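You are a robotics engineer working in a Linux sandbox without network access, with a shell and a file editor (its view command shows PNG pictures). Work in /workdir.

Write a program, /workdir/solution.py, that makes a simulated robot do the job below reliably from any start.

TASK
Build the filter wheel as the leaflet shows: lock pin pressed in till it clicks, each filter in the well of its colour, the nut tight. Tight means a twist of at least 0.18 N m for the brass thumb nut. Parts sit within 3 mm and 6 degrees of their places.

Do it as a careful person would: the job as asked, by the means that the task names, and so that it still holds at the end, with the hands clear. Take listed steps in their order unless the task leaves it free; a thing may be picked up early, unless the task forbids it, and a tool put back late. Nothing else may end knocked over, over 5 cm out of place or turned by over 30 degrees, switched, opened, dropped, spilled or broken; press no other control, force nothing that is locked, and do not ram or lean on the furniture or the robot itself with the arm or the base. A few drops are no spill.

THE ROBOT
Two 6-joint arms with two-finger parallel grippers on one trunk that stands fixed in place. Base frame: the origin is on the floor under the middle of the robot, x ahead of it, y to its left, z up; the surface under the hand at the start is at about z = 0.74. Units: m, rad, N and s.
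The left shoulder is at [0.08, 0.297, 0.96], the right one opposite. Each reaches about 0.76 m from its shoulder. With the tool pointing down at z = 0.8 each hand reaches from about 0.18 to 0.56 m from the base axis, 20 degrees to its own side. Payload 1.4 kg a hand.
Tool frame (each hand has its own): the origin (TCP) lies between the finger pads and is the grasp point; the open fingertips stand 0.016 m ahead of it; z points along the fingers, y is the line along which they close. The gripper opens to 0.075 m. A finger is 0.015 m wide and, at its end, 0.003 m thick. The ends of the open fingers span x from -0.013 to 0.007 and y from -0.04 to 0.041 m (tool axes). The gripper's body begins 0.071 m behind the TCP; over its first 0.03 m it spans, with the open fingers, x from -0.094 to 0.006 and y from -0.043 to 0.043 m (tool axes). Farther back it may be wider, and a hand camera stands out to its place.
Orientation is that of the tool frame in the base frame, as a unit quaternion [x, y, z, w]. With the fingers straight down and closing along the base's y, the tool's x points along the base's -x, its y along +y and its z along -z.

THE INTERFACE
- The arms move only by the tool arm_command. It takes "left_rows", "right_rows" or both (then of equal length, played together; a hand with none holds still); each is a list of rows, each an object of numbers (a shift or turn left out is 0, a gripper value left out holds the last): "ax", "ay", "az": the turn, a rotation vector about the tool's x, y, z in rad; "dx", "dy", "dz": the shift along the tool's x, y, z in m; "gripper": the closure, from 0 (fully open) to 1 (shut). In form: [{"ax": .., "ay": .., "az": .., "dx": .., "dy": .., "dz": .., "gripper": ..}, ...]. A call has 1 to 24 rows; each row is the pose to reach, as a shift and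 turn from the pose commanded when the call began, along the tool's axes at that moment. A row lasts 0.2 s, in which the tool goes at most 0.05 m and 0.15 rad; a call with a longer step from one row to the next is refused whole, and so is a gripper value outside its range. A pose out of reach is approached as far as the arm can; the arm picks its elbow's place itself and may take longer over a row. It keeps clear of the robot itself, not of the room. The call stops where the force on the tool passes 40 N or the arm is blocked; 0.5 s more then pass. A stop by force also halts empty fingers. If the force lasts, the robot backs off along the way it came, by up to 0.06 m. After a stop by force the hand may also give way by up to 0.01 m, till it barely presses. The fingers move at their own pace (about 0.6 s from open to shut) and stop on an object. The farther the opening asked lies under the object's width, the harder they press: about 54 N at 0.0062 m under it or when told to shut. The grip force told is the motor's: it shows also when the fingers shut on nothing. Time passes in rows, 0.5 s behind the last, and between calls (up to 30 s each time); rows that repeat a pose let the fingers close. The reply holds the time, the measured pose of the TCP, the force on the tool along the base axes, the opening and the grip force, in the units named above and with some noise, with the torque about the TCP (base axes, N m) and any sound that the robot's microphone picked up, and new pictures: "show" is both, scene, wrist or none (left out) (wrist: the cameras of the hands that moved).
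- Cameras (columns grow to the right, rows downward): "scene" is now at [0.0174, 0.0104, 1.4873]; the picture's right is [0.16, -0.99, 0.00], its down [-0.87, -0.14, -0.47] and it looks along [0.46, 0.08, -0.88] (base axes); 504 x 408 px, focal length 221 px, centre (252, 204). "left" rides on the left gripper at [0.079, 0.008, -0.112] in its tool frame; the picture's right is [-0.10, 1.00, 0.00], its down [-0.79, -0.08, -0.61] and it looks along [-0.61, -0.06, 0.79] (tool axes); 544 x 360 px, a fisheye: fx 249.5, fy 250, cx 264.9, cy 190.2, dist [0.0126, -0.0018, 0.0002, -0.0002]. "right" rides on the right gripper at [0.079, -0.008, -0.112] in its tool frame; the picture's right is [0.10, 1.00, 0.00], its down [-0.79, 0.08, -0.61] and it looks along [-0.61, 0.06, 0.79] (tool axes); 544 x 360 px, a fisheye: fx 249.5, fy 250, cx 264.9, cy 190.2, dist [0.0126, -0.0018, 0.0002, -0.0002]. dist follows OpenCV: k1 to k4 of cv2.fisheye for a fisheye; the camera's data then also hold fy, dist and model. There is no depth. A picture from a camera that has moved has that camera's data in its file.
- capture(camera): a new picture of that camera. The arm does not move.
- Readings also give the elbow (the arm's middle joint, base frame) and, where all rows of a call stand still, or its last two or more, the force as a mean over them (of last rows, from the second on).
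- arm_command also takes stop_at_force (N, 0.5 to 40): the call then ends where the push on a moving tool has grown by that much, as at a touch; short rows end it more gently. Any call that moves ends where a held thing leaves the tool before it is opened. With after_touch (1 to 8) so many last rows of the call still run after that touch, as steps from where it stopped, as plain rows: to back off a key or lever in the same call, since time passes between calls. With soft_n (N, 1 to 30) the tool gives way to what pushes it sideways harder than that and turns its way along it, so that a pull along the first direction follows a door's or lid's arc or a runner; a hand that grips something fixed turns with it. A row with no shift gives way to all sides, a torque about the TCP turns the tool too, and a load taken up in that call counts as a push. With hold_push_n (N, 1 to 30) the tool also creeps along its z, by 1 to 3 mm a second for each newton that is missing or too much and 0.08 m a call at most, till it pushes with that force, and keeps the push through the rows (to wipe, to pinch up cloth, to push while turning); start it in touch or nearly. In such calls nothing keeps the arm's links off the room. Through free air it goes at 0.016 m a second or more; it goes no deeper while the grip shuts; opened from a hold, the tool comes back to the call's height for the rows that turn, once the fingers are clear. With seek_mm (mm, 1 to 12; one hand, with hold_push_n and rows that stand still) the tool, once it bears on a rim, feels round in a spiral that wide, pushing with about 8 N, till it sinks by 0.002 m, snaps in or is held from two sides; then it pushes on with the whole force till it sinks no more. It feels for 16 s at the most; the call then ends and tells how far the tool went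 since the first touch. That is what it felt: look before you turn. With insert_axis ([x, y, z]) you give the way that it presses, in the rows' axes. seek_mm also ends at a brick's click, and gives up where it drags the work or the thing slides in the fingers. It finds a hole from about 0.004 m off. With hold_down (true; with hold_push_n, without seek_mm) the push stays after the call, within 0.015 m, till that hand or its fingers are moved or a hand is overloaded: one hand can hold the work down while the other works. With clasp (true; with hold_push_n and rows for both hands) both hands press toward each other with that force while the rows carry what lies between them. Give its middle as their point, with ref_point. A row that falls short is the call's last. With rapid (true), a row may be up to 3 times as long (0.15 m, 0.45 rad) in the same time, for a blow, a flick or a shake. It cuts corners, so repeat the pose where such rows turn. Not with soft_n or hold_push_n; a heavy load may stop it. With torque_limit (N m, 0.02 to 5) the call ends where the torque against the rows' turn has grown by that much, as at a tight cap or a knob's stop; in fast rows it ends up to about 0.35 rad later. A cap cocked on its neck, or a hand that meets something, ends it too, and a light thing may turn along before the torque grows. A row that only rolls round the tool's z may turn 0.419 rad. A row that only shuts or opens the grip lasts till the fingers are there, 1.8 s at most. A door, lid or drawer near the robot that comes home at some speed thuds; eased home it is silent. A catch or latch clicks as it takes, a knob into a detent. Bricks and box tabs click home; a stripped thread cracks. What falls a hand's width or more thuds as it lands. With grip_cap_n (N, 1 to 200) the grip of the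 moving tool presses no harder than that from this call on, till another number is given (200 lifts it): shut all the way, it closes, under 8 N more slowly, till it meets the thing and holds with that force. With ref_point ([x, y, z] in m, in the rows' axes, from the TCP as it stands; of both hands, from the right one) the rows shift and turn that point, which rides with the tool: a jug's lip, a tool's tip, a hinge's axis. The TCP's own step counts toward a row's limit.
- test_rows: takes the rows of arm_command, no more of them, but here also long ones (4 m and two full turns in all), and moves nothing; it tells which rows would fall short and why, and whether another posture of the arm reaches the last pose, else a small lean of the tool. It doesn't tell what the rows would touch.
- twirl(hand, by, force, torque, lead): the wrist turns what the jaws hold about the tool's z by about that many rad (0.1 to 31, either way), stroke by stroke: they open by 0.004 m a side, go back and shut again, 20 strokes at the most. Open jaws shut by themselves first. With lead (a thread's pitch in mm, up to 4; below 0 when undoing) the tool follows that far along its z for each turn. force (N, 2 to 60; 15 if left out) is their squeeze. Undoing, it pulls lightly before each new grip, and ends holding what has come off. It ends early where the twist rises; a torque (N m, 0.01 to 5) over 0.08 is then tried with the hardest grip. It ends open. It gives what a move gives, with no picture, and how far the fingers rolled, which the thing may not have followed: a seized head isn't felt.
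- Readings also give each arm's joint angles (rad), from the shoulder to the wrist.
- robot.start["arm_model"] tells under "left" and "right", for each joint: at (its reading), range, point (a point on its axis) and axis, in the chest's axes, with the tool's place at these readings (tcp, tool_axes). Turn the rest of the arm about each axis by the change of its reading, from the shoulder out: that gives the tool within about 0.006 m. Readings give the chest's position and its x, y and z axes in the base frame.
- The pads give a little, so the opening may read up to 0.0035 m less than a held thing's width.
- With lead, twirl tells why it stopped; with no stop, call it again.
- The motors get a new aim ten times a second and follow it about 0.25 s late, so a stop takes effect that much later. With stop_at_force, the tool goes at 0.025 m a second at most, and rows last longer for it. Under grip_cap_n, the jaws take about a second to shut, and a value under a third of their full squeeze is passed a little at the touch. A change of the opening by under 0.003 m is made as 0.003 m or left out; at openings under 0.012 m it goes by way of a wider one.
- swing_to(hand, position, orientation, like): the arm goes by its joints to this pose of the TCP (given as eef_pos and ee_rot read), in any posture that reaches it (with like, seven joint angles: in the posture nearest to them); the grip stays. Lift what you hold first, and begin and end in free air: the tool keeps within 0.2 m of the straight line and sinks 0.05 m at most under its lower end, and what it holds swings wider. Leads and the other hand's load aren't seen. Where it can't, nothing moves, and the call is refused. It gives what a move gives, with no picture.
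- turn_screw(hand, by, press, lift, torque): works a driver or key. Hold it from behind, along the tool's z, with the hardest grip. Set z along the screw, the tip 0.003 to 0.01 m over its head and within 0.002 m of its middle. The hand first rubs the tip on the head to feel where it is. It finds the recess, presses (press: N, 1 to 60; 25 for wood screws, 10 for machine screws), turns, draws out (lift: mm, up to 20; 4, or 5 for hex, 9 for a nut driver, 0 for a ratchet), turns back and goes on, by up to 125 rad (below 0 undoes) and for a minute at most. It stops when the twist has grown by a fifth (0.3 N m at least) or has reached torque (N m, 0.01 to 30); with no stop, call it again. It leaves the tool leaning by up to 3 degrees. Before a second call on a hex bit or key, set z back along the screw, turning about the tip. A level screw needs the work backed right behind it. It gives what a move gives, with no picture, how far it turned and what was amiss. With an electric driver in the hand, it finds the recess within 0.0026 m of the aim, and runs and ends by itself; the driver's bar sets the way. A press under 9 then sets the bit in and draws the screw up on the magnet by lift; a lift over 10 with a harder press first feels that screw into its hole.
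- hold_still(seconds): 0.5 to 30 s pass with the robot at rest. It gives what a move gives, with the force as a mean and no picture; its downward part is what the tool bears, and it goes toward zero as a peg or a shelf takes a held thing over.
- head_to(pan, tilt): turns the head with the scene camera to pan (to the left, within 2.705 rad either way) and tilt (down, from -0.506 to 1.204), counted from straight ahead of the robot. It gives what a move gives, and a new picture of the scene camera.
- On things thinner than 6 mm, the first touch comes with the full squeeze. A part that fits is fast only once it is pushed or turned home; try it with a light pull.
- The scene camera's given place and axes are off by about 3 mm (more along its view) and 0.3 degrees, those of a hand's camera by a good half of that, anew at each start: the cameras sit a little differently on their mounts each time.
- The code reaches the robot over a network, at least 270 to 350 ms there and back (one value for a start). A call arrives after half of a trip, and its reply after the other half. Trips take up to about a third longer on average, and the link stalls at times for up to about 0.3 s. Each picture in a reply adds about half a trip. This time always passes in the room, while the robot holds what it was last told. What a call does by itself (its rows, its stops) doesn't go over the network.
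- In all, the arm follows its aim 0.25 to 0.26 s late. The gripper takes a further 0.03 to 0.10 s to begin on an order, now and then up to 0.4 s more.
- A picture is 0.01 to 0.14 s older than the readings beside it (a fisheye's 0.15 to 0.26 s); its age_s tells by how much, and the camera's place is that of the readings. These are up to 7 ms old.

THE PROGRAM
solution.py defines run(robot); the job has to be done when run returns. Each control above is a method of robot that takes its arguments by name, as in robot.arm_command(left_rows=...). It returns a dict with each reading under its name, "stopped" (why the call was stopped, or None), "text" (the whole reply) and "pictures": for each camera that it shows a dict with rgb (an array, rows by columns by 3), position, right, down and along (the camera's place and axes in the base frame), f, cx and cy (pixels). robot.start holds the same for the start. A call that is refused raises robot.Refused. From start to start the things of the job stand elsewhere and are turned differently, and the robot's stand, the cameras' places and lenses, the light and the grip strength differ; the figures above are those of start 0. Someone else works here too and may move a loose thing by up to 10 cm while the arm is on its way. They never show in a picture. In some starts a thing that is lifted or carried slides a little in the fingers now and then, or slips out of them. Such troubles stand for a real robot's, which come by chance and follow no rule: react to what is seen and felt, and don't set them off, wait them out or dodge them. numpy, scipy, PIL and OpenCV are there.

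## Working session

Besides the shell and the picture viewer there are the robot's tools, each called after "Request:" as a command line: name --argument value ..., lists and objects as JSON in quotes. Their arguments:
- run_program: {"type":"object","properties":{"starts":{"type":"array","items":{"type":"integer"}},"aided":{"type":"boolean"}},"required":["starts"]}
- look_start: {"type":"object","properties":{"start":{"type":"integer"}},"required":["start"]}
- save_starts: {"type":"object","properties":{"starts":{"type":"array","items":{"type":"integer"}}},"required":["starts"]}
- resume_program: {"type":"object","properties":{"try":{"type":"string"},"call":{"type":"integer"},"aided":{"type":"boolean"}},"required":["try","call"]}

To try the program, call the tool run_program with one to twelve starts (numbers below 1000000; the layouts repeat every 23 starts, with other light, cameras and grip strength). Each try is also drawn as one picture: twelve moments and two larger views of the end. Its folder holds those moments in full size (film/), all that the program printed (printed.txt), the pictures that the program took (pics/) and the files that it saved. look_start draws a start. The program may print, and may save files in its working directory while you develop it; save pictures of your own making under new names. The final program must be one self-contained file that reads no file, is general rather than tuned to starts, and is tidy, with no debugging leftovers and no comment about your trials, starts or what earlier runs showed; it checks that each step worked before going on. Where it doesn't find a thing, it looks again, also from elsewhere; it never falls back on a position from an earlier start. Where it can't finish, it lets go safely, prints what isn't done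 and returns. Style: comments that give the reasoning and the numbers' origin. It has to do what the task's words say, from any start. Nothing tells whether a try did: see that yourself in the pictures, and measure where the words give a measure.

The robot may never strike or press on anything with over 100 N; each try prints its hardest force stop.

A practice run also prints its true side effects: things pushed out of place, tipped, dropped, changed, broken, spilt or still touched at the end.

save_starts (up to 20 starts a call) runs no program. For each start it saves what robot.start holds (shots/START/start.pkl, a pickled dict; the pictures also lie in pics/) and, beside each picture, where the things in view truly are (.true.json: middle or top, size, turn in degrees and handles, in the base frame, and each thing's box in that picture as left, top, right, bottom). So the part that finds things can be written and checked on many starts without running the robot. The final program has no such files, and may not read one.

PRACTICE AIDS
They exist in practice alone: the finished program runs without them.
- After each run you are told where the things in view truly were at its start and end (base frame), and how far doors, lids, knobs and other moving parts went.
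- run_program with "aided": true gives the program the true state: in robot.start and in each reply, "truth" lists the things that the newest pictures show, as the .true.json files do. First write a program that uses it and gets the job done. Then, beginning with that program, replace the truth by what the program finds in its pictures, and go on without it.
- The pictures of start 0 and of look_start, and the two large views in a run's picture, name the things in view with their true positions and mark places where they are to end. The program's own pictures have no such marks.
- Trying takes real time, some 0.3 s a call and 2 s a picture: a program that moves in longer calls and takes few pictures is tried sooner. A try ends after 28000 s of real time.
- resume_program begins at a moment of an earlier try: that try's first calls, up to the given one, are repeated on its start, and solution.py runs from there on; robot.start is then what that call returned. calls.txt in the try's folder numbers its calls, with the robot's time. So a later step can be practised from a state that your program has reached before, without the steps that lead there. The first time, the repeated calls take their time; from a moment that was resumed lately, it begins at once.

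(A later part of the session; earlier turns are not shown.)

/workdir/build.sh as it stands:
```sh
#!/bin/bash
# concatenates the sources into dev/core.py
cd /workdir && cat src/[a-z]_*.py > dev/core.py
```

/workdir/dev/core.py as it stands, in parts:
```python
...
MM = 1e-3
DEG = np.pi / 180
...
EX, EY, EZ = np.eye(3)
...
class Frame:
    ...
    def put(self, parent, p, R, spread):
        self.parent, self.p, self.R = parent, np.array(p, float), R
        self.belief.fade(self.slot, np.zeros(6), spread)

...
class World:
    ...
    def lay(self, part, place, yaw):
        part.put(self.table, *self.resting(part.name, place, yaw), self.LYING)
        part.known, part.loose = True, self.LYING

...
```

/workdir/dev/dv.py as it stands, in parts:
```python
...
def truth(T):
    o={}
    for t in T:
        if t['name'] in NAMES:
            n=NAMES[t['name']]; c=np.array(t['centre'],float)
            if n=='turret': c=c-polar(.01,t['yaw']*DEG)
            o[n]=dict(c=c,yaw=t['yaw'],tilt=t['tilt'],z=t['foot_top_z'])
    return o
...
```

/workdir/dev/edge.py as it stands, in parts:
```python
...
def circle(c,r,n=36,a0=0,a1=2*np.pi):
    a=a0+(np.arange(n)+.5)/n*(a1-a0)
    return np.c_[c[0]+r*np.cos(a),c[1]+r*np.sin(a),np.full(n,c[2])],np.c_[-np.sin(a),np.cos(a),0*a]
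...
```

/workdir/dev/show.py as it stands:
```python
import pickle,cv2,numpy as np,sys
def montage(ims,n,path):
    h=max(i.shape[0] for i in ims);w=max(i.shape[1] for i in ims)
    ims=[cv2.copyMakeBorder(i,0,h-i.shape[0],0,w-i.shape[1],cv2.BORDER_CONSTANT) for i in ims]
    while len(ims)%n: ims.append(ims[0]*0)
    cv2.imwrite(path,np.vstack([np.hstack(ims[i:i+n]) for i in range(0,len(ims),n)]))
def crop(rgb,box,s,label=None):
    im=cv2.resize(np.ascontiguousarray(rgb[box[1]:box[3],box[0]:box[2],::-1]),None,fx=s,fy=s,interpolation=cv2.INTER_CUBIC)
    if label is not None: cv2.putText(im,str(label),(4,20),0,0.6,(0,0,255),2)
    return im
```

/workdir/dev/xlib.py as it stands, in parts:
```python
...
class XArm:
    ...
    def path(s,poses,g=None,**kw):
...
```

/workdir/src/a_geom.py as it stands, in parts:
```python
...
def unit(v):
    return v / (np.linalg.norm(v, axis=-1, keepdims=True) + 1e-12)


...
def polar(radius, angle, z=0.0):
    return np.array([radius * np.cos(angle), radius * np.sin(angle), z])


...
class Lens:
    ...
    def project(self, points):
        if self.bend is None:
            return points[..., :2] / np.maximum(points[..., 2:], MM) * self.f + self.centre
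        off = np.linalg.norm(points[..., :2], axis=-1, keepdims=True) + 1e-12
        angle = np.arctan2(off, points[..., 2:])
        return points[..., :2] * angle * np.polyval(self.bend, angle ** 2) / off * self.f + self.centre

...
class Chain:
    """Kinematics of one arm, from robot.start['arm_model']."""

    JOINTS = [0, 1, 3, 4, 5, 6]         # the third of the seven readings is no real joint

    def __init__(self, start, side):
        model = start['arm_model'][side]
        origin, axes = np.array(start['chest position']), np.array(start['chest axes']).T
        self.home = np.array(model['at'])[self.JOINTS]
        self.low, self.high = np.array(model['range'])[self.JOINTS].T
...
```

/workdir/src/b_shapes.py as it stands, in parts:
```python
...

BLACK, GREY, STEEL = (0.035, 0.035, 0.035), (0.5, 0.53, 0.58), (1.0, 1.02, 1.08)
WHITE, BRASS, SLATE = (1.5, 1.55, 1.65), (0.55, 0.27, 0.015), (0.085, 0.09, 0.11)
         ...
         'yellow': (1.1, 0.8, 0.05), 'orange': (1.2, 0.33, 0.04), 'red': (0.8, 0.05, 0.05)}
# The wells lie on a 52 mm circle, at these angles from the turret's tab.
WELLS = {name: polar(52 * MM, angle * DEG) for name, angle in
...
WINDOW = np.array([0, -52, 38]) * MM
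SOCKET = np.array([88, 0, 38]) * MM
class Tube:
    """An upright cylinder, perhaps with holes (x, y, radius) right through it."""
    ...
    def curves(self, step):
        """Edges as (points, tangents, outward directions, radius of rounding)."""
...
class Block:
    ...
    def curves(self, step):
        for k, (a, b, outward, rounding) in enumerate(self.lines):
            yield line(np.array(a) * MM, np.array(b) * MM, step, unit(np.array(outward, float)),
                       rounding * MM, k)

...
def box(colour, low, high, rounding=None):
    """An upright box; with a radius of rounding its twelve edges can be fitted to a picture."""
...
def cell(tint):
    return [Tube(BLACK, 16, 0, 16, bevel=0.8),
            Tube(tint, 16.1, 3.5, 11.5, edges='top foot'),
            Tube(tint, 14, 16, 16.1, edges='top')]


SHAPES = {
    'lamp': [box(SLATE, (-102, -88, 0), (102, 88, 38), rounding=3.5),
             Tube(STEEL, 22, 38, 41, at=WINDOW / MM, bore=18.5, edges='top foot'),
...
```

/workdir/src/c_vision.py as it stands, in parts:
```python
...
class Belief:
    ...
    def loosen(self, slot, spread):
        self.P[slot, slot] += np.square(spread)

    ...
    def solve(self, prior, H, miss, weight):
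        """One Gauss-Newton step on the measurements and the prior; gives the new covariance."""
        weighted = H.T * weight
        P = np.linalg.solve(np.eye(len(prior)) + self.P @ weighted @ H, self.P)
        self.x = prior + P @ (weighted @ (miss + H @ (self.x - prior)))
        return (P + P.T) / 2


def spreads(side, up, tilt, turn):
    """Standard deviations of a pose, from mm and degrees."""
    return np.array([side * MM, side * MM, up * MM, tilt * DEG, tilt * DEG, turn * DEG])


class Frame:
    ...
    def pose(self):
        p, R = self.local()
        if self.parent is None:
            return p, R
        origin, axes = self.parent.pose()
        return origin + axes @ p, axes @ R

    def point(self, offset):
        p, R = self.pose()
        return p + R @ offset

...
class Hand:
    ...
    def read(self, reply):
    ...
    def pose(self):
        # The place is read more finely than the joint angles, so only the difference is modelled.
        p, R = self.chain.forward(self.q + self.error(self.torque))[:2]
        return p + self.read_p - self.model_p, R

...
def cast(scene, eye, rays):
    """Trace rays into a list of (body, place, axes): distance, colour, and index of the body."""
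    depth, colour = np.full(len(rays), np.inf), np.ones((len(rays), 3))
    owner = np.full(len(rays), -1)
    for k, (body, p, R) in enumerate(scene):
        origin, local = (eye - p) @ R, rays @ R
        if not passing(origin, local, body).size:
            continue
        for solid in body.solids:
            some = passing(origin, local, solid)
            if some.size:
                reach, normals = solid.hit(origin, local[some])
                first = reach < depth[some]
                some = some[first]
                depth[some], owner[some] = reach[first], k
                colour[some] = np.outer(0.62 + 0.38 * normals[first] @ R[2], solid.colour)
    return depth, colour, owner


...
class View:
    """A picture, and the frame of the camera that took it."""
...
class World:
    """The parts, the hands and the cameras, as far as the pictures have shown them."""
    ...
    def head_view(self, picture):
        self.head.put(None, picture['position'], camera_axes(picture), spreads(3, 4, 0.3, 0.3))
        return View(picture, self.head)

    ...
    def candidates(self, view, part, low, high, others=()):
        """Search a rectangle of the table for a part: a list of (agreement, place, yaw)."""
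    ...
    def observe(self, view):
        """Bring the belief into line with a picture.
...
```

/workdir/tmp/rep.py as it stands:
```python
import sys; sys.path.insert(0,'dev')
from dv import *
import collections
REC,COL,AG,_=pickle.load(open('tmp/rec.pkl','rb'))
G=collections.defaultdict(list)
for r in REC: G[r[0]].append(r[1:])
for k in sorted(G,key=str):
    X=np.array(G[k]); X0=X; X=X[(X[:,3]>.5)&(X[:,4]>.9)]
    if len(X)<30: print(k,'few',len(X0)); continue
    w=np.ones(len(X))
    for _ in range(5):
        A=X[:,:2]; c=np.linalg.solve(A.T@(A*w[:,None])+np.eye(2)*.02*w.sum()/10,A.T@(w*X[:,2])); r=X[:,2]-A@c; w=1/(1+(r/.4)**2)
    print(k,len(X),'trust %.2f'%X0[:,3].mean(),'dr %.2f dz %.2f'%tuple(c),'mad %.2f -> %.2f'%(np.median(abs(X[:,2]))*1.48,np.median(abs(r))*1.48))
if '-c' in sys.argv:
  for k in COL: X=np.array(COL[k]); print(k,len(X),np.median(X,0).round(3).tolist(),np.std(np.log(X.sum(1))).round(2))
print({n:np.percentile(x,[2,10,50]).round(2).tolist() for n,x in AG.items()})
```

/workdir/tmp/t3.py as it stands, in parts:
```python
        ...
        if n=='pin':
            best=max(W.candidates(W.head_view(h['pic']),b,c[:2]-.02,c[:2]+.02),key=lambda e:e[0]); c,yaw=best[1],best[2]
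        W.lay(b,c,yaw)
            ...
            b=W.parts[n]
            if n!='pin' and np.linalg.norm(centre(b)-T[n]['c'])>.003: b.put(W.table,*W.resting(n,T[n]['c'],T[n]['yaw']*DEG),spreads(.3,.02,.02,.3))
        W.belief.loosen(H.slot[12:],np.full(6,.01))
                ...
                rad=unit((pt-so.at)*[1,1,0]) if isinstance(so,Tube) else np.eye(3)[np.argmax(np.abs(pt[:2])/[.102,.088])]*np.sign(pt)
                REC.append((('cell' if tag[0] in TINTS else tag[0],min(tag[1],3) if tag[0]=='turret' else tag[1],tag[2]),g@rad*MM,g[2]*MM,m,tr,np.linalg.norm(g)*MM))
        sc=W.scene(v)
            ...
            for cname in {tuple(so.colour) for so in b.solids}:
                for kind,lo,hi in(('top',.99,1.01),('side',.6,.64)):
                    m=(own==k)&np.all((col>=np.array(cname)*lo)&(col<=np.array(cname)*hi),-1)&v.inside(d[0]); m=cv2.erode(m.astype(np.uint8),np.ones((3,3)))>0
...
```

View /workdir/tmp/o0.png

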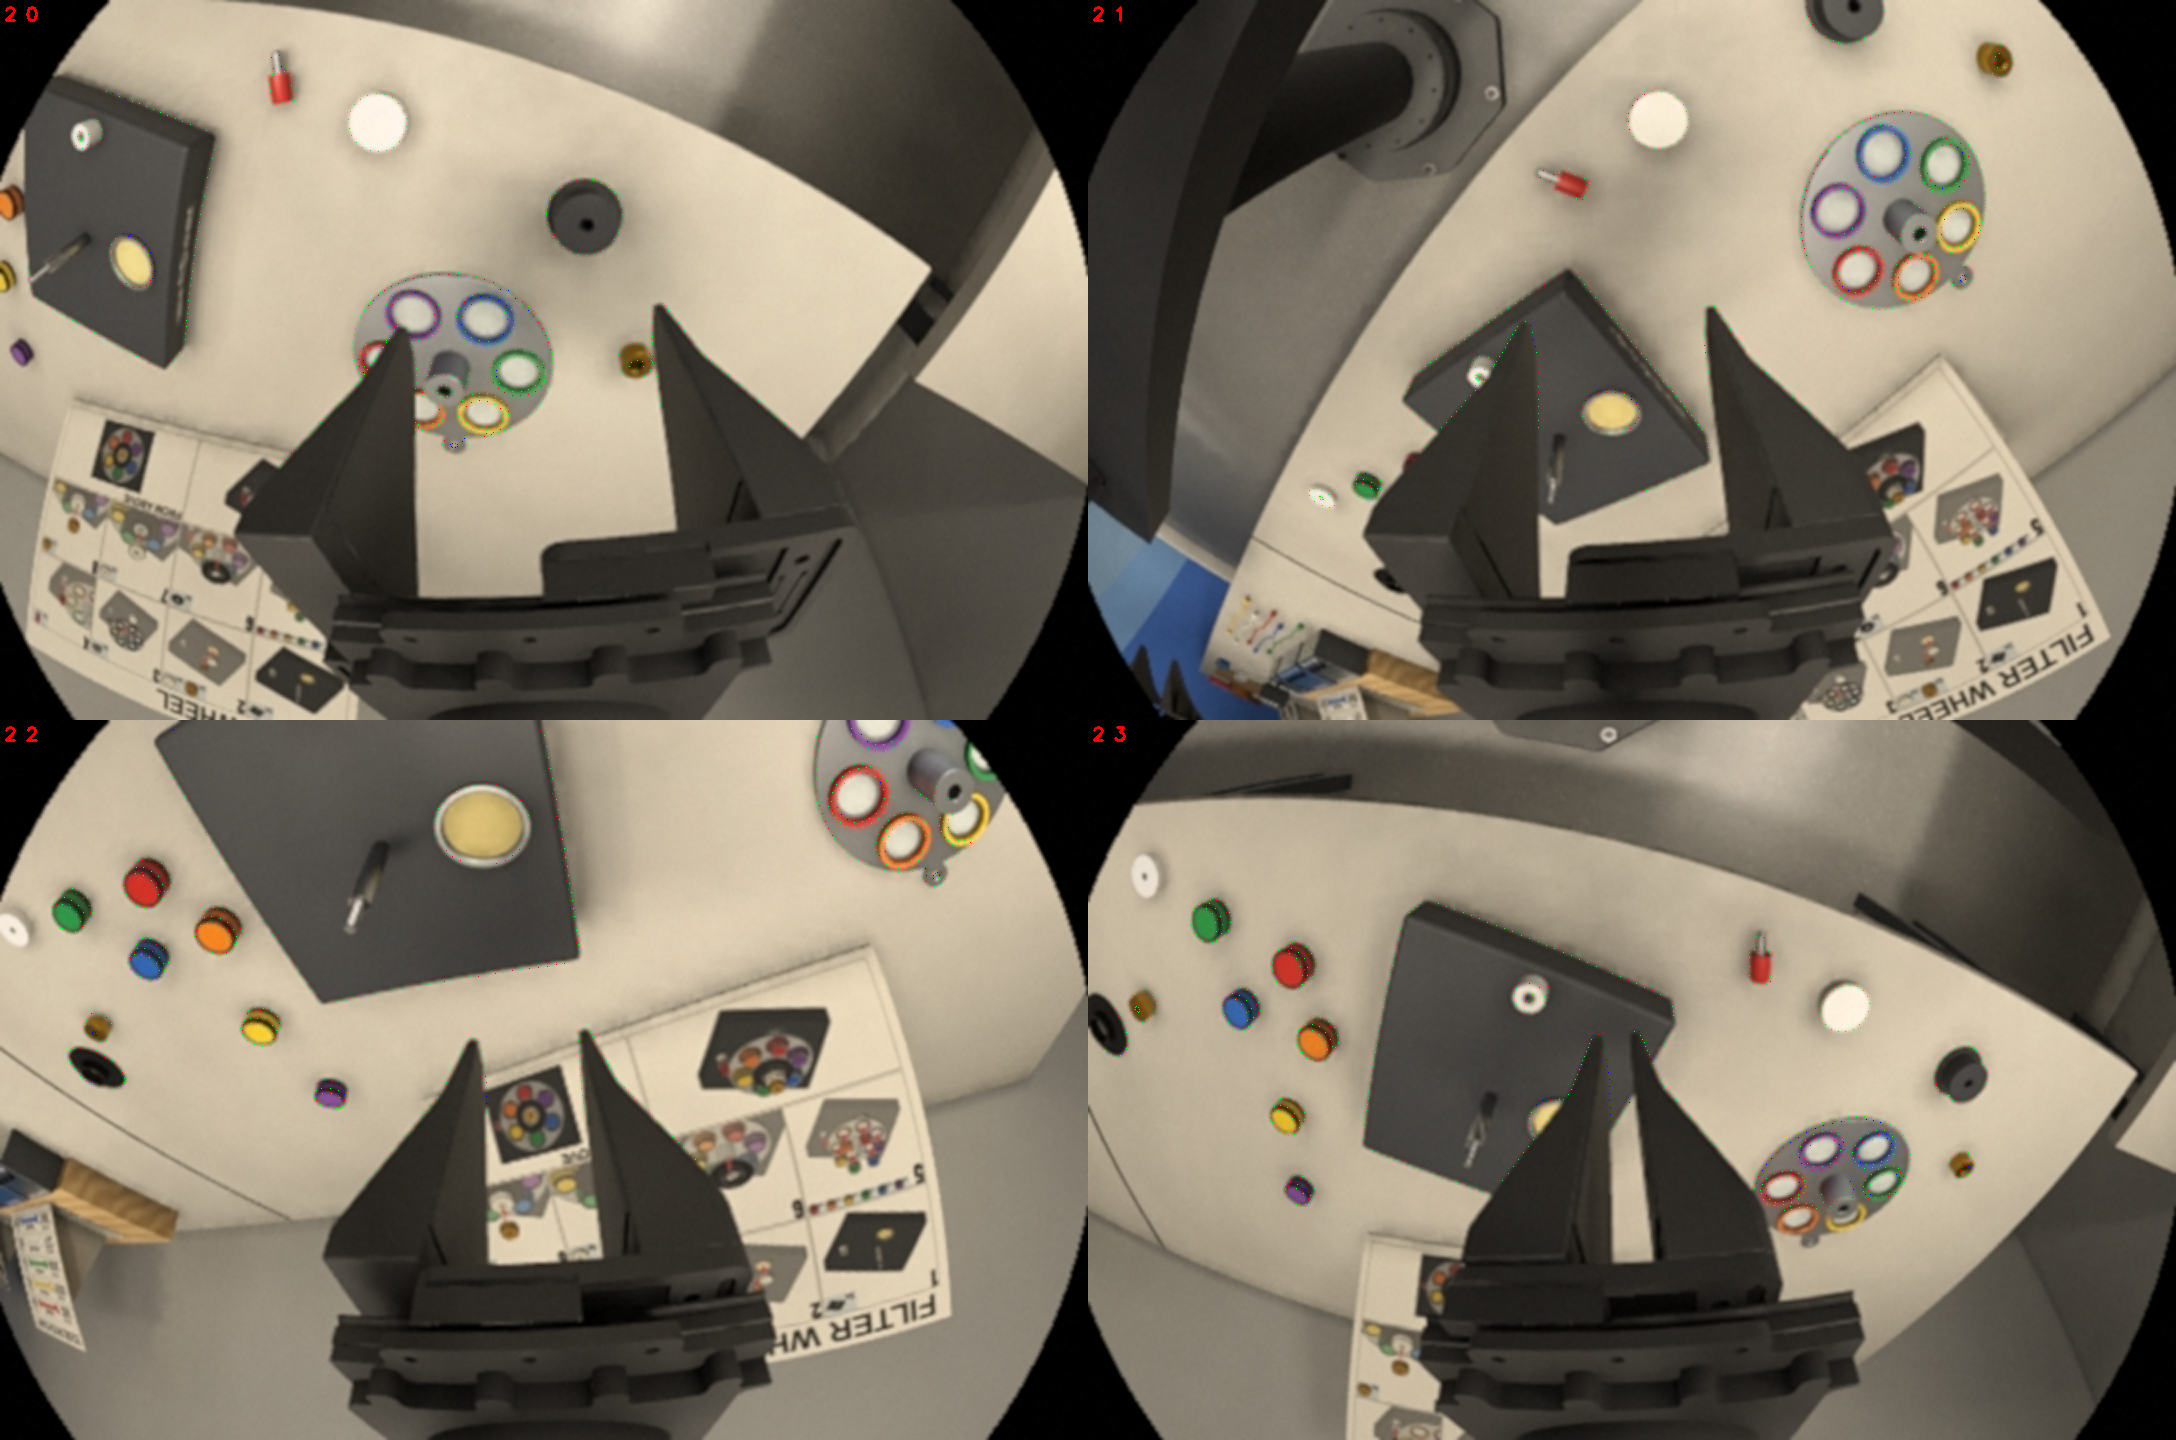

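```bash
cd /workdir && export OMP_NUM_THREADS=1; python - <<'E'
import re
s=open('tmp/t3.py').read()
s=s.replace("best=max(W.candidates(W.head_view(h['pic']),b,c[:2]-.02,c[:2]+.02),key=lambda e:e[0]); c,yaw=best[1],best[2]",
"cs=W.candidates(W.head_view(h['pic']),b,c[:2]-.03,c[:2]+.03); print(s,'pin',T[n]['yaw'],[(x[0],x[2]/DEG) for x in cs])\n            if not cs: continue\n            c,yaw=cs[0][1:]")
s=s.replace("if n!='pin' and np","if n!='pin' and b.known and np")
open('tmp/t3.py','w').write(s)
E
python tmp/t3.py 1 2 3 4 5 6 7 8; python tmp/rep.py -c
```

```text
1 pin 34.0 [(np.float32(0.86446065), np.float64(40.0))]
2 pin -160.0 [(np.float32(0.9034611), np.float64(200.0))]
3 pin -121.0 [(np.float32(0.90385807), np.float64(239.99999999999997))]
4 pin 4.0 [(np.float32(0.80026317), np.float64(0.0))]
5 pin 163.0 [(np.float32(0.87501705), np.float64(160.0))]
6 pin 136.0 [(np.float32(0.7964739), np.float64(140.0))]
7 pin -120.0 [(np.float32(0.64409614), np.float64(320.0))]
8 pin -130.0 []
('cell', 0, 'foot') 1990 trust 0.98 dr -0.10 dz 0.02 mad 0.27 -> 0.24
('cell', 0, 'top') 3636 trust 0.97 dr 0.11 dz -0.89 mad 0.69 -> 0.38
('cell', 0, 'wall') 356 trust 1.00 dr 0.01 dz 0.00 mad 0.21 -> 0.20
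('cell', 1, 'foot') 2055 trust 0.87 dr 0.37 dz 2.21 mad 1.44 -> 0.71
('cell', 1, 'top') 2510 trust 0.94 dr -0.27 dz -0.43 mad 0.43 -> 0.38
('cell', 2, 'top') 4273 trust 0.97 dr -0.90 dz -0.78 mad 1.26 -> 0.34
('collar', 0, 'bore') 164 trust 0.81 dr 0.40 dz -0.48 mad 1.16 -> 0.76
('collar', 0, 'foot') 198 trust 0.99 dr -0.00 dz -0.11 mad 0.22 -> 0.22
('collar', 0, 'top') 270 trust 0.95 dr 0.43 dz -0.13 mad 0.59 -> 0.36
('collar', 0, 'wall') 123 trust 0.97 dr 0.03 dz 0.00 mad 0.29 -> 0.31
('diffuser', 0, 'top') 646 trust 1.00 dr -0.34 dz -0.17 mad 0.56 -> 0.32
('holder', 0, 'foot') 403 trust 0.99 dr -0.05 dz 0.21 mad 0.20 -> 0.15
('holder', 0, 'top') 425 trust 0.99 dr 0.19 dz -1.59 mad 0.37 -> 0.25
('holder', 1, 'top') 398 trust 0.99 dr 0.11 dz -0.11 mad 0.20 -> 0.20
('holder', 1, 'wall') few 77
('keeper', 0, 'foot') 849 trust 1.00 dr -0.00 dz 0.22 mad 0.18 -> 0.16
('keeper', 0, 'top') 1739 trust 1.00 dr 0.27 dz -0.52 mad 0.26 -> 0.25
('keeper', 1, 'bore') 340 trust 0.94 dr -0.36 dz -0.56 mad 0.29 -> 0.20
('keeper', 1, 'top') few 68
('lamp', 0, 0) 384 trust 0.90 dr -0.03 dz 0.89 mad 0.62 -> 0.32
('lamp', 0, 1) 51 trust 0.96 dr 0.89 dz -1.76 mad 1.28 -> 0.29
('lamp', 0, 10) 33 trust 0.96 dr 0.24 dz 0.00 mad 0.43 -> 0.36
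('lamp', 0, 11) 81 trust 0.94 dr 0.59 dz 0.00 mad 0.81 -> 0.43
('lamp', 0, 2) 159 trust 0.90 dr -0.19 dz 0.58 mad 0.76 -> 0.25
('lamp', 0, 3) 465 trust 0.96 dr 0.12 dz -0.23 mad 0.18 -> 0.19
('lamp', 0, 4) 161 trust 0.94 dr -0.59 dz -0.45 mad 0.66 -> 0.55
('lamp', 0, 5) 336 trust 0.95 dr 0.11 dz -0.33 mad 0.17 -> 0.18
('lamp', 0, 6) 458 trust 0.90 dr 0.43 dz 1.20 mad 0.62 -> 0.26
('lamp', 0, 7) 235 trust 0.90 dr 0.72 dz -0.76 mad 0.48 -> 0.20
('lamp', 0, 8) few 165
('lamp', 0, 9) 54 trust 0.99 dr 0.14 dz -0.00 mad 0.52 -> 0.41
('lamp', 1, 'foot') 206 trust 0.52 dr -0.48 dz 1.19 mad 1.48 -> 0.69
('lamp', 1, 'top') 616 trust 0.94 dr 0.14 dz 0.44 mad 0.97 -> 0.86
('lamp', 3, 'bore') 315 trust 0.98 dr 0.30 dz -0.08 mad 0.73 -> 0.70
('lamp', 3, 'foot') 202 trust 0.91 dr -0.22 dz 0.40 mad 0.97 -> 0.70
('lamp', 3, 'top') 409 trust 0.99 dr -0.12 dz 0.43 mad 0.83 -> 0.72
('lamp', 3, 'wall') 147 trust 0.90 dr -0.18 dz -0.00 mad 0.83 -> 0.90
('nut', 0, 'bore') 271 trust 0.89 dr 0.18 dz -0.13 mad 0.32 -> 0.24
('nut', 0, 'foot') 227 trust 0.83 dr -0.81 dz -1.57 mad 1.30 -> 0.90
('nut', 0, 'top') 448 trust 0.97 dr 0.36 dz -0.33 mad 0.32 -> 0.31
('nut', 0, 'wall') 187 trust 0.96 dr 0.19 dz 0.00 mad 0.35 -> 0.28
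('pin', 0, 'foot') 98 trust 0.93 dr -0.04 dz 0.37 mad 0.62 -> 0.32
('pin', 0, 'top') 111 trust 0.92 dr -0.51 dz -0.15 mad 0.55 -> 0.30
('pin', 0, 'wall') 177 trust 0.96 dr 0.07 dz -0.00 mad 0.28 -> 0.28
('pin', 1, 'wall') 83 trust 0.73 dr 0.41 dz -0.00 mad 0.96 -> 0.71
('turret', 0, 'foot') 537 trust 0.97 dr 0.34 dz 0.96 mad 0.41 -> 0.24
('turret', 0, 'top') 879 trust 0.84 dr 0.07 dz -0.31 mad 0.56 -> 0.50
('turret', 1, 'bore') 59 trust 0.71 dr 0.93 dz -0.50 mad 1.22 -> 0.68
('turret', 1, 'foot') 53 trust 0.97 dr 0.67 dz 0.92 mad 0.35 -> 0.31
('turret', 1, 'top') 103 trust 0.85 dr 0.51 dz -0.03 mad 0.65 -> 0.43
('turret', 2, 'bore') 115 trust 0.93 dr -0.07 dz -0.10 mad 0.34 -> 0.31
('turret', 2, 'top') 153 trust 0.80 dr 0.06 dz -0.15 mad 0.53 -> 0.48
('turret', 2, 'wall') 36 trust 0.53 dr 0.05 dz -0.00 mad 0.25 -> 0.17
('turret', 3, 'bore') 1780 trust 0.88 dr -0.14 dz -0.19 mad 0.62 -> 0.52
('turret', 3, 'foot') 1002 trust 0.87 dr 0.06 dz 0.15 mad 0.22 -> 0.22
('turret', 3, 'top') 1924 trust 0.83 dr -0.05 dz 0.23 mad 0.37 -> 0.35
('washer', 0, 'bore') 173 trust 1.00 dr -0.12 dz 0.09 mad 0.24 -> 0.21
('washer', 0, 'top') 594 trust 1.00 dr -0.18 dz -0.08 mad 0.32 -> 0.23
('lamp', (1.1, 0.9, 0.4), 'top') 51 [1.7419999837875366, 1.5429999828338623, 0.7319999933242798] 0.19
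('lamp', (0.085, 0.09, 0.11), 'top') 164 [0.12300000339746475, 0.13600000739097595, 0.1679999977350235] 0.21
('turret', (0.5, 0.53, 0.58), 'top') 83 [0.3529999852180481, 0.367000013589859, 0.4259999990463257] 0.34
('turret', (0.5, 0.53, 0.58), 'side') 83 [0.18799999356269836, 0.19200000166893005, 0.23000000417232513] 0.3
('pin', (0.8, 0.05, 0.05), 'top') 2 [1.3609999418258667, 0.2370000034570694, 0.23600000143051147] 0.21
('holder', (0.085, 0.09, 0.11), 'top') 70 [0.10599999874830246, 0.11800000071525574, 0.14399999380111694] 0.23
('holder', (0.085, 0.09, 0.11), 'side') 66 [0.02500000037252903, 0.026000000536441803, 0.028999999165534973] 0.43
('purple', (0.3, 0.07, 0.6), 'top') 109 [0.4169999957084656, 0.13600000739097595, 0.8740000128746033] 0.18
('purple', (0.3, 0.07, 0.6), 'side') 86 [0.08399999886751175, 0.04100000113248825, 0.14399999380111694] 0.43
('red', (0.8, 0.05, 0.05), 'top') 113 [1.218000054359436, 0.07900000363588333, 0.07400000095367432] 0.17
('red', (0.8, 0.05, 0.05), 'side') 85 [0.30300000309944153, 0.04600000008940697, 0.041999999433755875] 0.36
('diffuser', (1.5, 1.55, 1.65), 'top') 73 [2.072999954223633, 2.138000011444092, 2.260999917984009] 0.16
('diffuser', (1.5, 1.55, 1.65), 'side') 65 [0.3440000116825104, 0.3479999899864197, 0.33500000834465027] 0.51
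('blue', (0.05, 0.24, 0.9), 'top') 123 [0.08699999749660492, 0.3179999887943268, 1.3009999990463257] 0.15
('keeper', (0.035, 0.035, 0.035), 'top') 106 [0.02800000086426735, 0.028999999165534973, 0.03099999949336052] 0.46
('keeper', (0.035, 0.035, 0.035), 'side') 49 [0.0, 0.0, 0.0] 1.01
('washer', (1.5, 1.55, 1.65), 'top') 112 [1.8580000400543213, 1.9140000343322754, 2.0799999237060547] 0.16
('washer', (1.5, 1.55, 1.65), 'side') 112 [0.5509999990463257, 0.5509999990463257, 0.5429999828338623] 0.41
('nut', (0.55, 0.27, 0.015), 'top') 107 [0.46299999952316284, 0.28700000047683716, 0.03200000151991844] 0.56
('nut', (0.55, 0.27, 0.015), 'side') 110 [0.3610000014305115, 0.22300000488758087, 0.04399999976158142] 0.26
('green', (0.04, 0.45, 0.12), 'top') 83 [0.07199999690055847, 0.6650000214576721, 0.19099999964237213] 0.21
('green', (0.04, 0.45, 0.12), 'side') 59 [0.04899999871850014, 0.19599999487400055, 0.07699999958276749] 0.38
('yellow', (1.1, 0.8, 0.05), 'top') 116 [1.6890000104904175, 1.2339999675750732, 0.05900000035762787] 0.2
('yellow', (1.1, 0.8, 0.05), 'side') 94 [0.49799999594688416, 0.3630000054836273, 0.061000000685453415] 0.35
('orange', (1.2, 0.33, 0.04), 'top') 115 [1.687000036239624, 0.49799999594688416, 0.0729999989271164] 0.14
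('orange', (1.2, 0.33, 0.04), 'side') 98 [0.2930000126361847, 0.10300000011920929, 0.035999998450279236] 0.46
('collar', (0.55, 0.27, 0.015), 'top') 45 [0.36399999260902405, 0.22599999606609344, 0.02500000037252903] 0.79
('collar', (0.55, 0.27, 0.015), 'side') 68 [0.3149999976158142, 0.18299999833106995, 0.024000000208616257] 0.31
('pin', (0.8, 0.05, 0.05), 'side') 6 [0.2290000021457672, 0.039000000804662704, 0.032999999821186066] 0.51
('blue', (0.05, 0.24, 0.9), 'side') 100 [0.039000000804662704, 0.08900000154972076, 0.2939999997615814] 0.33
('green', (0.035, 0.035, 0.035), 'side') 15 [0.02199999988079071, 0.032999999821186066, 0.02500000037252903] 0.16
('yellow', (0.035, 0.035, 0.035), 'side') 29 [0.03400000184774399, 0.02500000037252903, 0.00800000037997961] 0.34
('orange', (0.035, 0.035, 0.035), 'side') 29 [0.03700000047683716, 0.020999999716877937, 0.017000000923871994] 0.47
('lamp', (0.085, 0.09, 0.11), 'side') 132 [0.039000000804662704, 0.04100000113248825, 0.04699999839067459] 0.45
('red', (0.035, 0.035, 0.035), 'side') 17 [0.05000000074505806, 0.02199999988079071, 0.020999999716877937] 0.38
('purple', (0.035, 0.035, 0.035), 'side') 27 [0.02800000086426735, 0.023000000044703484, 0.03400000184774399] 0.31
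('blue', (0.035, 0.035, 0.035), 'side') 32 [0.017999999225139618, 0.02500000037252903, 0.04500000178813934] 0.28
{'lamp': [0.6, 0.77, 0.89], 'turret': [0.51, 0.65, 0.72], 'collar': [0.27, 0.58, 0.9], 'pin': [0.71, 0.8, 0.87], 'holder': [0.75, 0.82, 0.95], 'purple': [0.77, 0.85, 0.89], 'red': [0.8, 0.86, 0.92], 'diffuser': [0.41, 0.44, 0.57], 'blue': [0.69, 0.81, 0.91], 'keeper': [0.83, 0.85, 0.94], 'washer': [0.48, 0.54, 0.66], 'nut': [0.69, 0.82, 0.9], 'green': [0.61, 0.83, 0.92], 'yellow': [0.75, 0.81, 0.89], 'orange': [0.81, 0.84, 0.89]}
```

```bash
cd /workdir && export OMP_NUM_THREADS=1; python - <<'E'
s=open('src/b_shapes.py').read()
a=s.index('BLACK, GREY'); b=s.index('# The wells lie')
s=s[:a]+'''BLACK, GREY, STEEL = (0.05, 0.05, 0.05), (0.38, 0.4, 0.46), (1.3, 1.33, 1.4)
WHITE, BRASS, SLATE = (1.9, 1.95, 2.05), (0.6, 0.36, 0.04), (0.115, 0.125, 0.155)
GLOW, DARK = (1.7, 1.5, 0.7), (0.08, 0.08, 0.08)
TINTS = {'purple': (0.4, 0.13, 0.85), 'blue': (0.085, 0.31, 1.25), 'green': (0.07, 0.65, 0.19),
         'yellow': (1.6, 1.18, 0.06), 'orange': (1.6, 0.48, 0.07), 'red': (1.18, 0.08, 0.075)}
'''+s[b:]
s=s.replace("""    return [Tube(BLACK, 16, 0, 16, bevel=0.8),
            Tube(tint, 16.1, 3.5, 11.5, edges='top foot'),
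            Tube(tint, 14, 16, 16.1, edges='top')]""","""    return [Tube(BLACK, 16, 0, 15.3, bevel=0.8),
            Tube(tint, 16.1, 5, 11, edges='top foot'),
            Tube(tint, 13.2, 15.3, 15.5, edges='top')]""")
s=s.replace("rounding=3.5","rounding=4")
open('src/b_shapes.py','w').write(s)
s=open('src/c_vision.py').read()
s=s.replace("np.outer(0.62 + 0.38 * normals[first] @ R[2], solid.colour)","np.outer(np.interp(normals[first] @ R[2], (-1, 0, 1), (0.1, 0.35, 1)), solid.colour)")
open('src/c_vision.py','w').write(s)
s=open('tmp/t3.py').read()
s=s.replace("np.linalg.norm(g)*MM))","np.linalg.norm(g)*MM,*((g[0]*MM,g[1]*MM) if not(tag[0]=='turret' and tag[1]>2) else (g@unit(so.at)*MM,g@np.cross(EZ,unit(so.at))*MM))))").replace("('side',.6,.64)","('side',.34,.36)")
s=s.replace("print(s,'pin',T[n]['yaw'],[(x[0],x[2]/DEG) for x in cs])","pass").replace("if not cs: continue\n            c,yaw=cs[0][1:]","if s==8: continue")
open('tmp/t3.py','w').write(s)
s=open('tmp/rep.py').read()
s=s.replace("A=X[:,:2]; c=np.linalg.solve(A.T@(A*w[:,None])+np.eye(2)*.02*w.sum()/10","A=X[:,[0,1,5,6] if (k[0]=='lamp' and k[1]>0 or k[0]=='turret' and k[1]>0) else [0,1]]; c=np.linalg.solve(A.T@(A*w[:,None])+np.eye(A.shape[1])*.02*w.sum()/10")
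s=s.replace("'dr %.2f dz %.2f'%tuple(c)","'dr dz',c").replace("np.median(X,0).round(3).tolist()","np.median(X,0)").replace("print(k,'few',len(X0)); ","")
s=s.replace("print(k,len(X),'trust","(len(sys.argv)<2 or k[0] in sys.argv or '-c' in sys.argv) and print(*k,len(X),'trust")
open('tmp/rep.py','w').write(s)
E
./build.sh; python tmp/t3.py 1 2 3 4 5 6 7 8; python tmp/rep.py lamp turret cell
cat > tmp/m.py <<'E'
import sys; sys.path.insert(0,'dev')
from show import *
D=pickle.load(open('runs/005_start0/log.pkl','rb'))
ims=[crop(l['pic']['rgb'],(0,0,544,300),.5,i) for i,l in enumerate(D['log'][:24])]
montage(ims,6,'tmp/a.png')
E
python tmp/m.py
```

```text
cell 0 foot 2028 trust 0.98 dr dz [-0.09  0.04] mad 0.23 -> 0.18
cell 0 top 3373 trust 0.97 dr dz [ 0.23 -0.5 ] mad 0.29 -> 0.32
cell 0 wall 421 trust 0.97 dr dz [-0.01  0.  ] mad 0.15 -> 0.15
cell 1 foot 2006 trust 0.82 dr dz [-0.34 -0.07] mad 0.63 -> 0.33
cell 1 top 2467 trust 0.94 dr dz [-0.26  0.09] mad 0.48 -> 0.35
cell 2 top 4215 trust 0.99 dr dz [-0.15 -0.32] mad 0.33 -> 0.31
lamp 0 0 389 trust 0.89 dr dz [0.04 0.82] mad 0.50 -> 0.29
lamp 0 1 381 trust 0.65 dr dz [0.  0.1] mad 0.61 -> 0.62
lamp 0 11 73 trust 0.93 dr dz [ 0.62 -0.  ] mad 0.90 -> 0.39
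lamp 0 2 164 trust 0.90 dr dz [0.01 1.  ] mad 0.91 -> 0.24
lamp 0 3 633 trust 0.93 dr dz [ 0.05 -0.12] mad 0.19 -> 0.17
lamp 0 4 165 trust 0.93 dr dz [-0.45 -0.02] mad 0.86 -> 0.67
lamp 0 5 421 trust 0.85 dr dz [-0.22  0.24] mad 0.22 -> 0.26
lamp 0 6 446 trust 0.89 dr dz [0.69 1.63] mad 0.81 -> 0.29
lamp 0 7 576 trust 0.69 dr dz [ 0.32 -0.12] mad 0.71 -> 0.48
lamp 0 9 50 trust 1.00 dr dz [0.17 0.  ] mad 0.32 -> 0.18
lamp 1 foot 210 trust 0.52 dr dz [-0.11  1.89 -1.11  0.07] mad 1.62 -> 0.37
lamp 1 top 620 trust 0.93 dr dz [ 0.23 -0.15 -1.22 -0.02] mad 0.94 -> 0.41
lamp 3 bore 313 trust 0.98 dr dz [ 0.27 -0.33 -1.   -0.16] mad 0.81 -> 0.46
lamp 3 foot 206 trust 0.92 dr dz [-0.1   0.12 -1.21  0.02] mad 1.20 -> 0.31
lamp 3 top 440 trust 0.98 dr dz [-0.18  0.04 -1.09 -0.08] mad 1.02 -> 0.38
lamp 3 wall 153 trust 0.91 dr dz [-0.28  0.   -0.99  0.  ] mad 0.99 -> 0.46
turret 0 foot 537 trust 0.97 dr dz [0.24 0.73] mad 0.35 -> 0.25
turret 0 top 881 trust 0.84 dr dz [ 0.03 -0.36] mad 0.55 -> 0.46
turret 1 bore 58 trust 0.71 dr dz [ 0.93 -0.57  0.15  0.03] mad 1.28 -> 0.67
turret 1 foot 53 trust 0.96 dr dz [ 0.62  0.78 -0.08 -0.09] mad 0.38 -> 0.30
turret 1 top 104 trust 0.85 dr dz [ 0.53 -0.03 -0.12 -0.01] mad 0.65 -> 0.42
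turret 2 bore 115 trust 0.93 dr dz [-0.04 -0.2  -0.1   0.04] mad 0.39 -> 0.33
turret 2 top 142 trust 0.79 dr dz [ 0.15 -0.19  0.    0.07] mad 0.57 -> 0.47
turret 2 wall 37 trust 0.52 dr dz [ 0.03 -0.    0.21 -0.15] mad 0.24 -> 0.19
turret 3 bore 1687 trust 0.87 dr dz [ 0.03 -0.31  0.13 -0.02] mad 0.65 -> 0.57
turret 3 foot 921 trust 0.82 dr dz [-0.07 -0.11  0.01  0.  ] mad 0.26 -> 0.26
turret 3 top 1816 trust 0.80 dr dz [-0.17  0.26  0.05 -0.  ] mad 0.46 -> 0.39
{'lamp': [0.64, 0.79, 0.9], 'turret': [0.53, 0.69, 0.75], 'collar': [0.28, 0.68, 0.89], 'pin': [0.52, 0.74, 0.87], 'holder': [0.77, 0.83, 0.96], 'purple': [0.79, 0.86, 0.93], 'red': [0.81, 0.87, 0.94], 'diffuser': [0.72, 0.77, 0.84], 'blue': [0.72, 0.85, 0.94], 'keeper': [0.83, 0.87, 0.94], 'washer': [0.71, 0.76, 0.89], 'nut': [0.7, 0.81, 0.89], 'green': [0.61, 0.84, 0.94], 'yellow': [0.81, 0.86, 0.93], 'orange': [0.84, 0.89, 0.94]}
```

View /workdir/tmp/a.png

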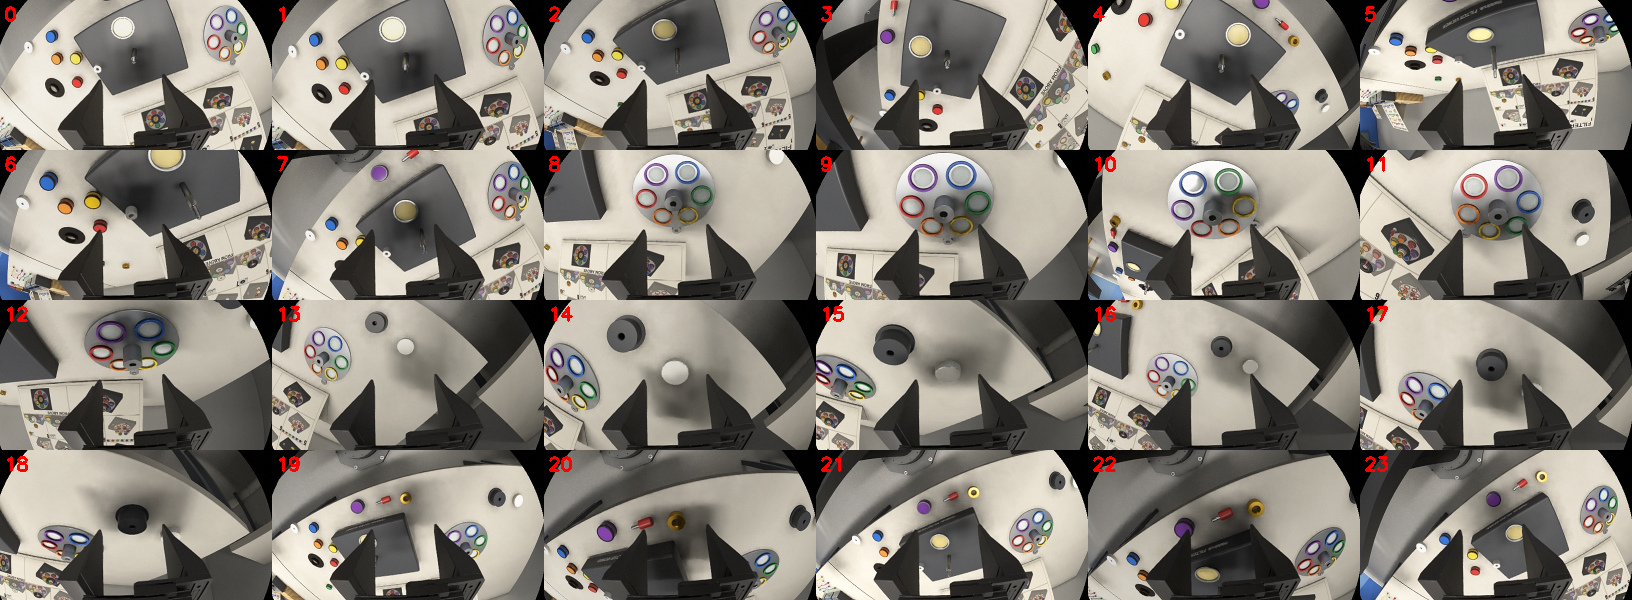

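```bash
cd /workdir && export OMP_NUM_THREADS=1; python - <<'E'
s=open('src/b_shapes.py').read()
s=s.replace("box(SLATE, (-102, -88, 0), (102, 88, 38), rounding=4)","box(SLATE, (-100, -88, 1), (104, 88, 38), rounding=4)")
s=s.replace("""    return [Tube(BLACK, 16, 0, 15.3, bevel=0.8),
            Tube(tint, 16.1, 5, 11, edges='top foot'),
            Tube(tint, 13.2, 15.3, 15.5, edges='top')]""","""    return [Tube(BLACK, 16, 0, 15, bevel=0.6),
            Tube(tint, 16.02, 5, 11, edges='top'),
            Tube(tint, 13.1, 15, 15.2, edges='top')]""")
open('src/b_shapes.py','w').write(s)
s=open('dev/dv.py').read()
s=s.replace("            o[n]=dict","            if n=='lamp': c=c-polar(.002,t['yaw']*DEG)\n            o[n]=dict")
open('dev/dv.py','w').write(s)
E
./build.sh
cat > tmp/t4.py <<'E'
import sys; sys.path.insert(0,'dev')
from dv import *
D=pickle.load(open('runs/005_start0/log.pkl','rb')); st=pickle.load(open('shots/0/start.pkl','rb')); st['arm_model']=D['model']
W=World(st); T=truth(D['truth'])
for n,b in W.parts.items():
    W.lay(b,T[n]['c'],T[n]['yaw']*DEG); b.put(W.table,b.p,b.R,spreads(.5,.02,.02,.5))
ims=[]
def draw(im,v,b,box,s,which):
    p,R=b.pose(); o=(v.camera.pose()[0]-p)@R
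    for j in which:
        for pts,tan,out,rho,name in b.solids[j].curves(.004):
            side=unit(np.cross(unit(pts-o),tan)) if out is None else out
            for u in v.project(p+(pts+rho*side)@R.T): cv2.circle(im,tuple(np.round((u-box[:2]+.5)*s-.5).astype(int)),1,(0,0,255),-1)
from show import crop
for j in(4,5): W.parts['lamp'].solids[j].edges=['wall','top']
for i,l in enumerate(D['log'][:8]):
    H=W.hands[l['hand']]; H.read(l['read']); v=View(l['pic'],H.camera); W.belief.loosen(H.slot[12:],np.full(6,.005))
    for j in(4,5): W.parts['lamp'].solids[j].edges=[]
    W.observe(v)
    for j in(4,5): W.parts['lamp'].solids[j].edges=['wall','top']
    if i in(0,3,7): continue
    for off,w,wh in((EZ*.075,32,(4,5)),(WINDOW,32,(1,)),(SOCKET+.007*EZ,16,(3,))):
        u=np.round(v.project(W.parts['lamp'].point(off))).astype(int); u=np.clip(u,w,[543-w,359-w]); box=np.r_[u-w,u+w]
        rgb=(255*(l['pic']['rgb']/255.)**.7).astype(np.uint8)
        im=crop(rgb,box,160/w,i); draw(im,v,W.parts['lamp'],box,160/w,wh); ims.append(im)
montage([ims[k*3+j] for j in range(3) for k in range(5)],5,'tmp/a.png')
E
python tmp/t4.py
```

```text
(no output)
```

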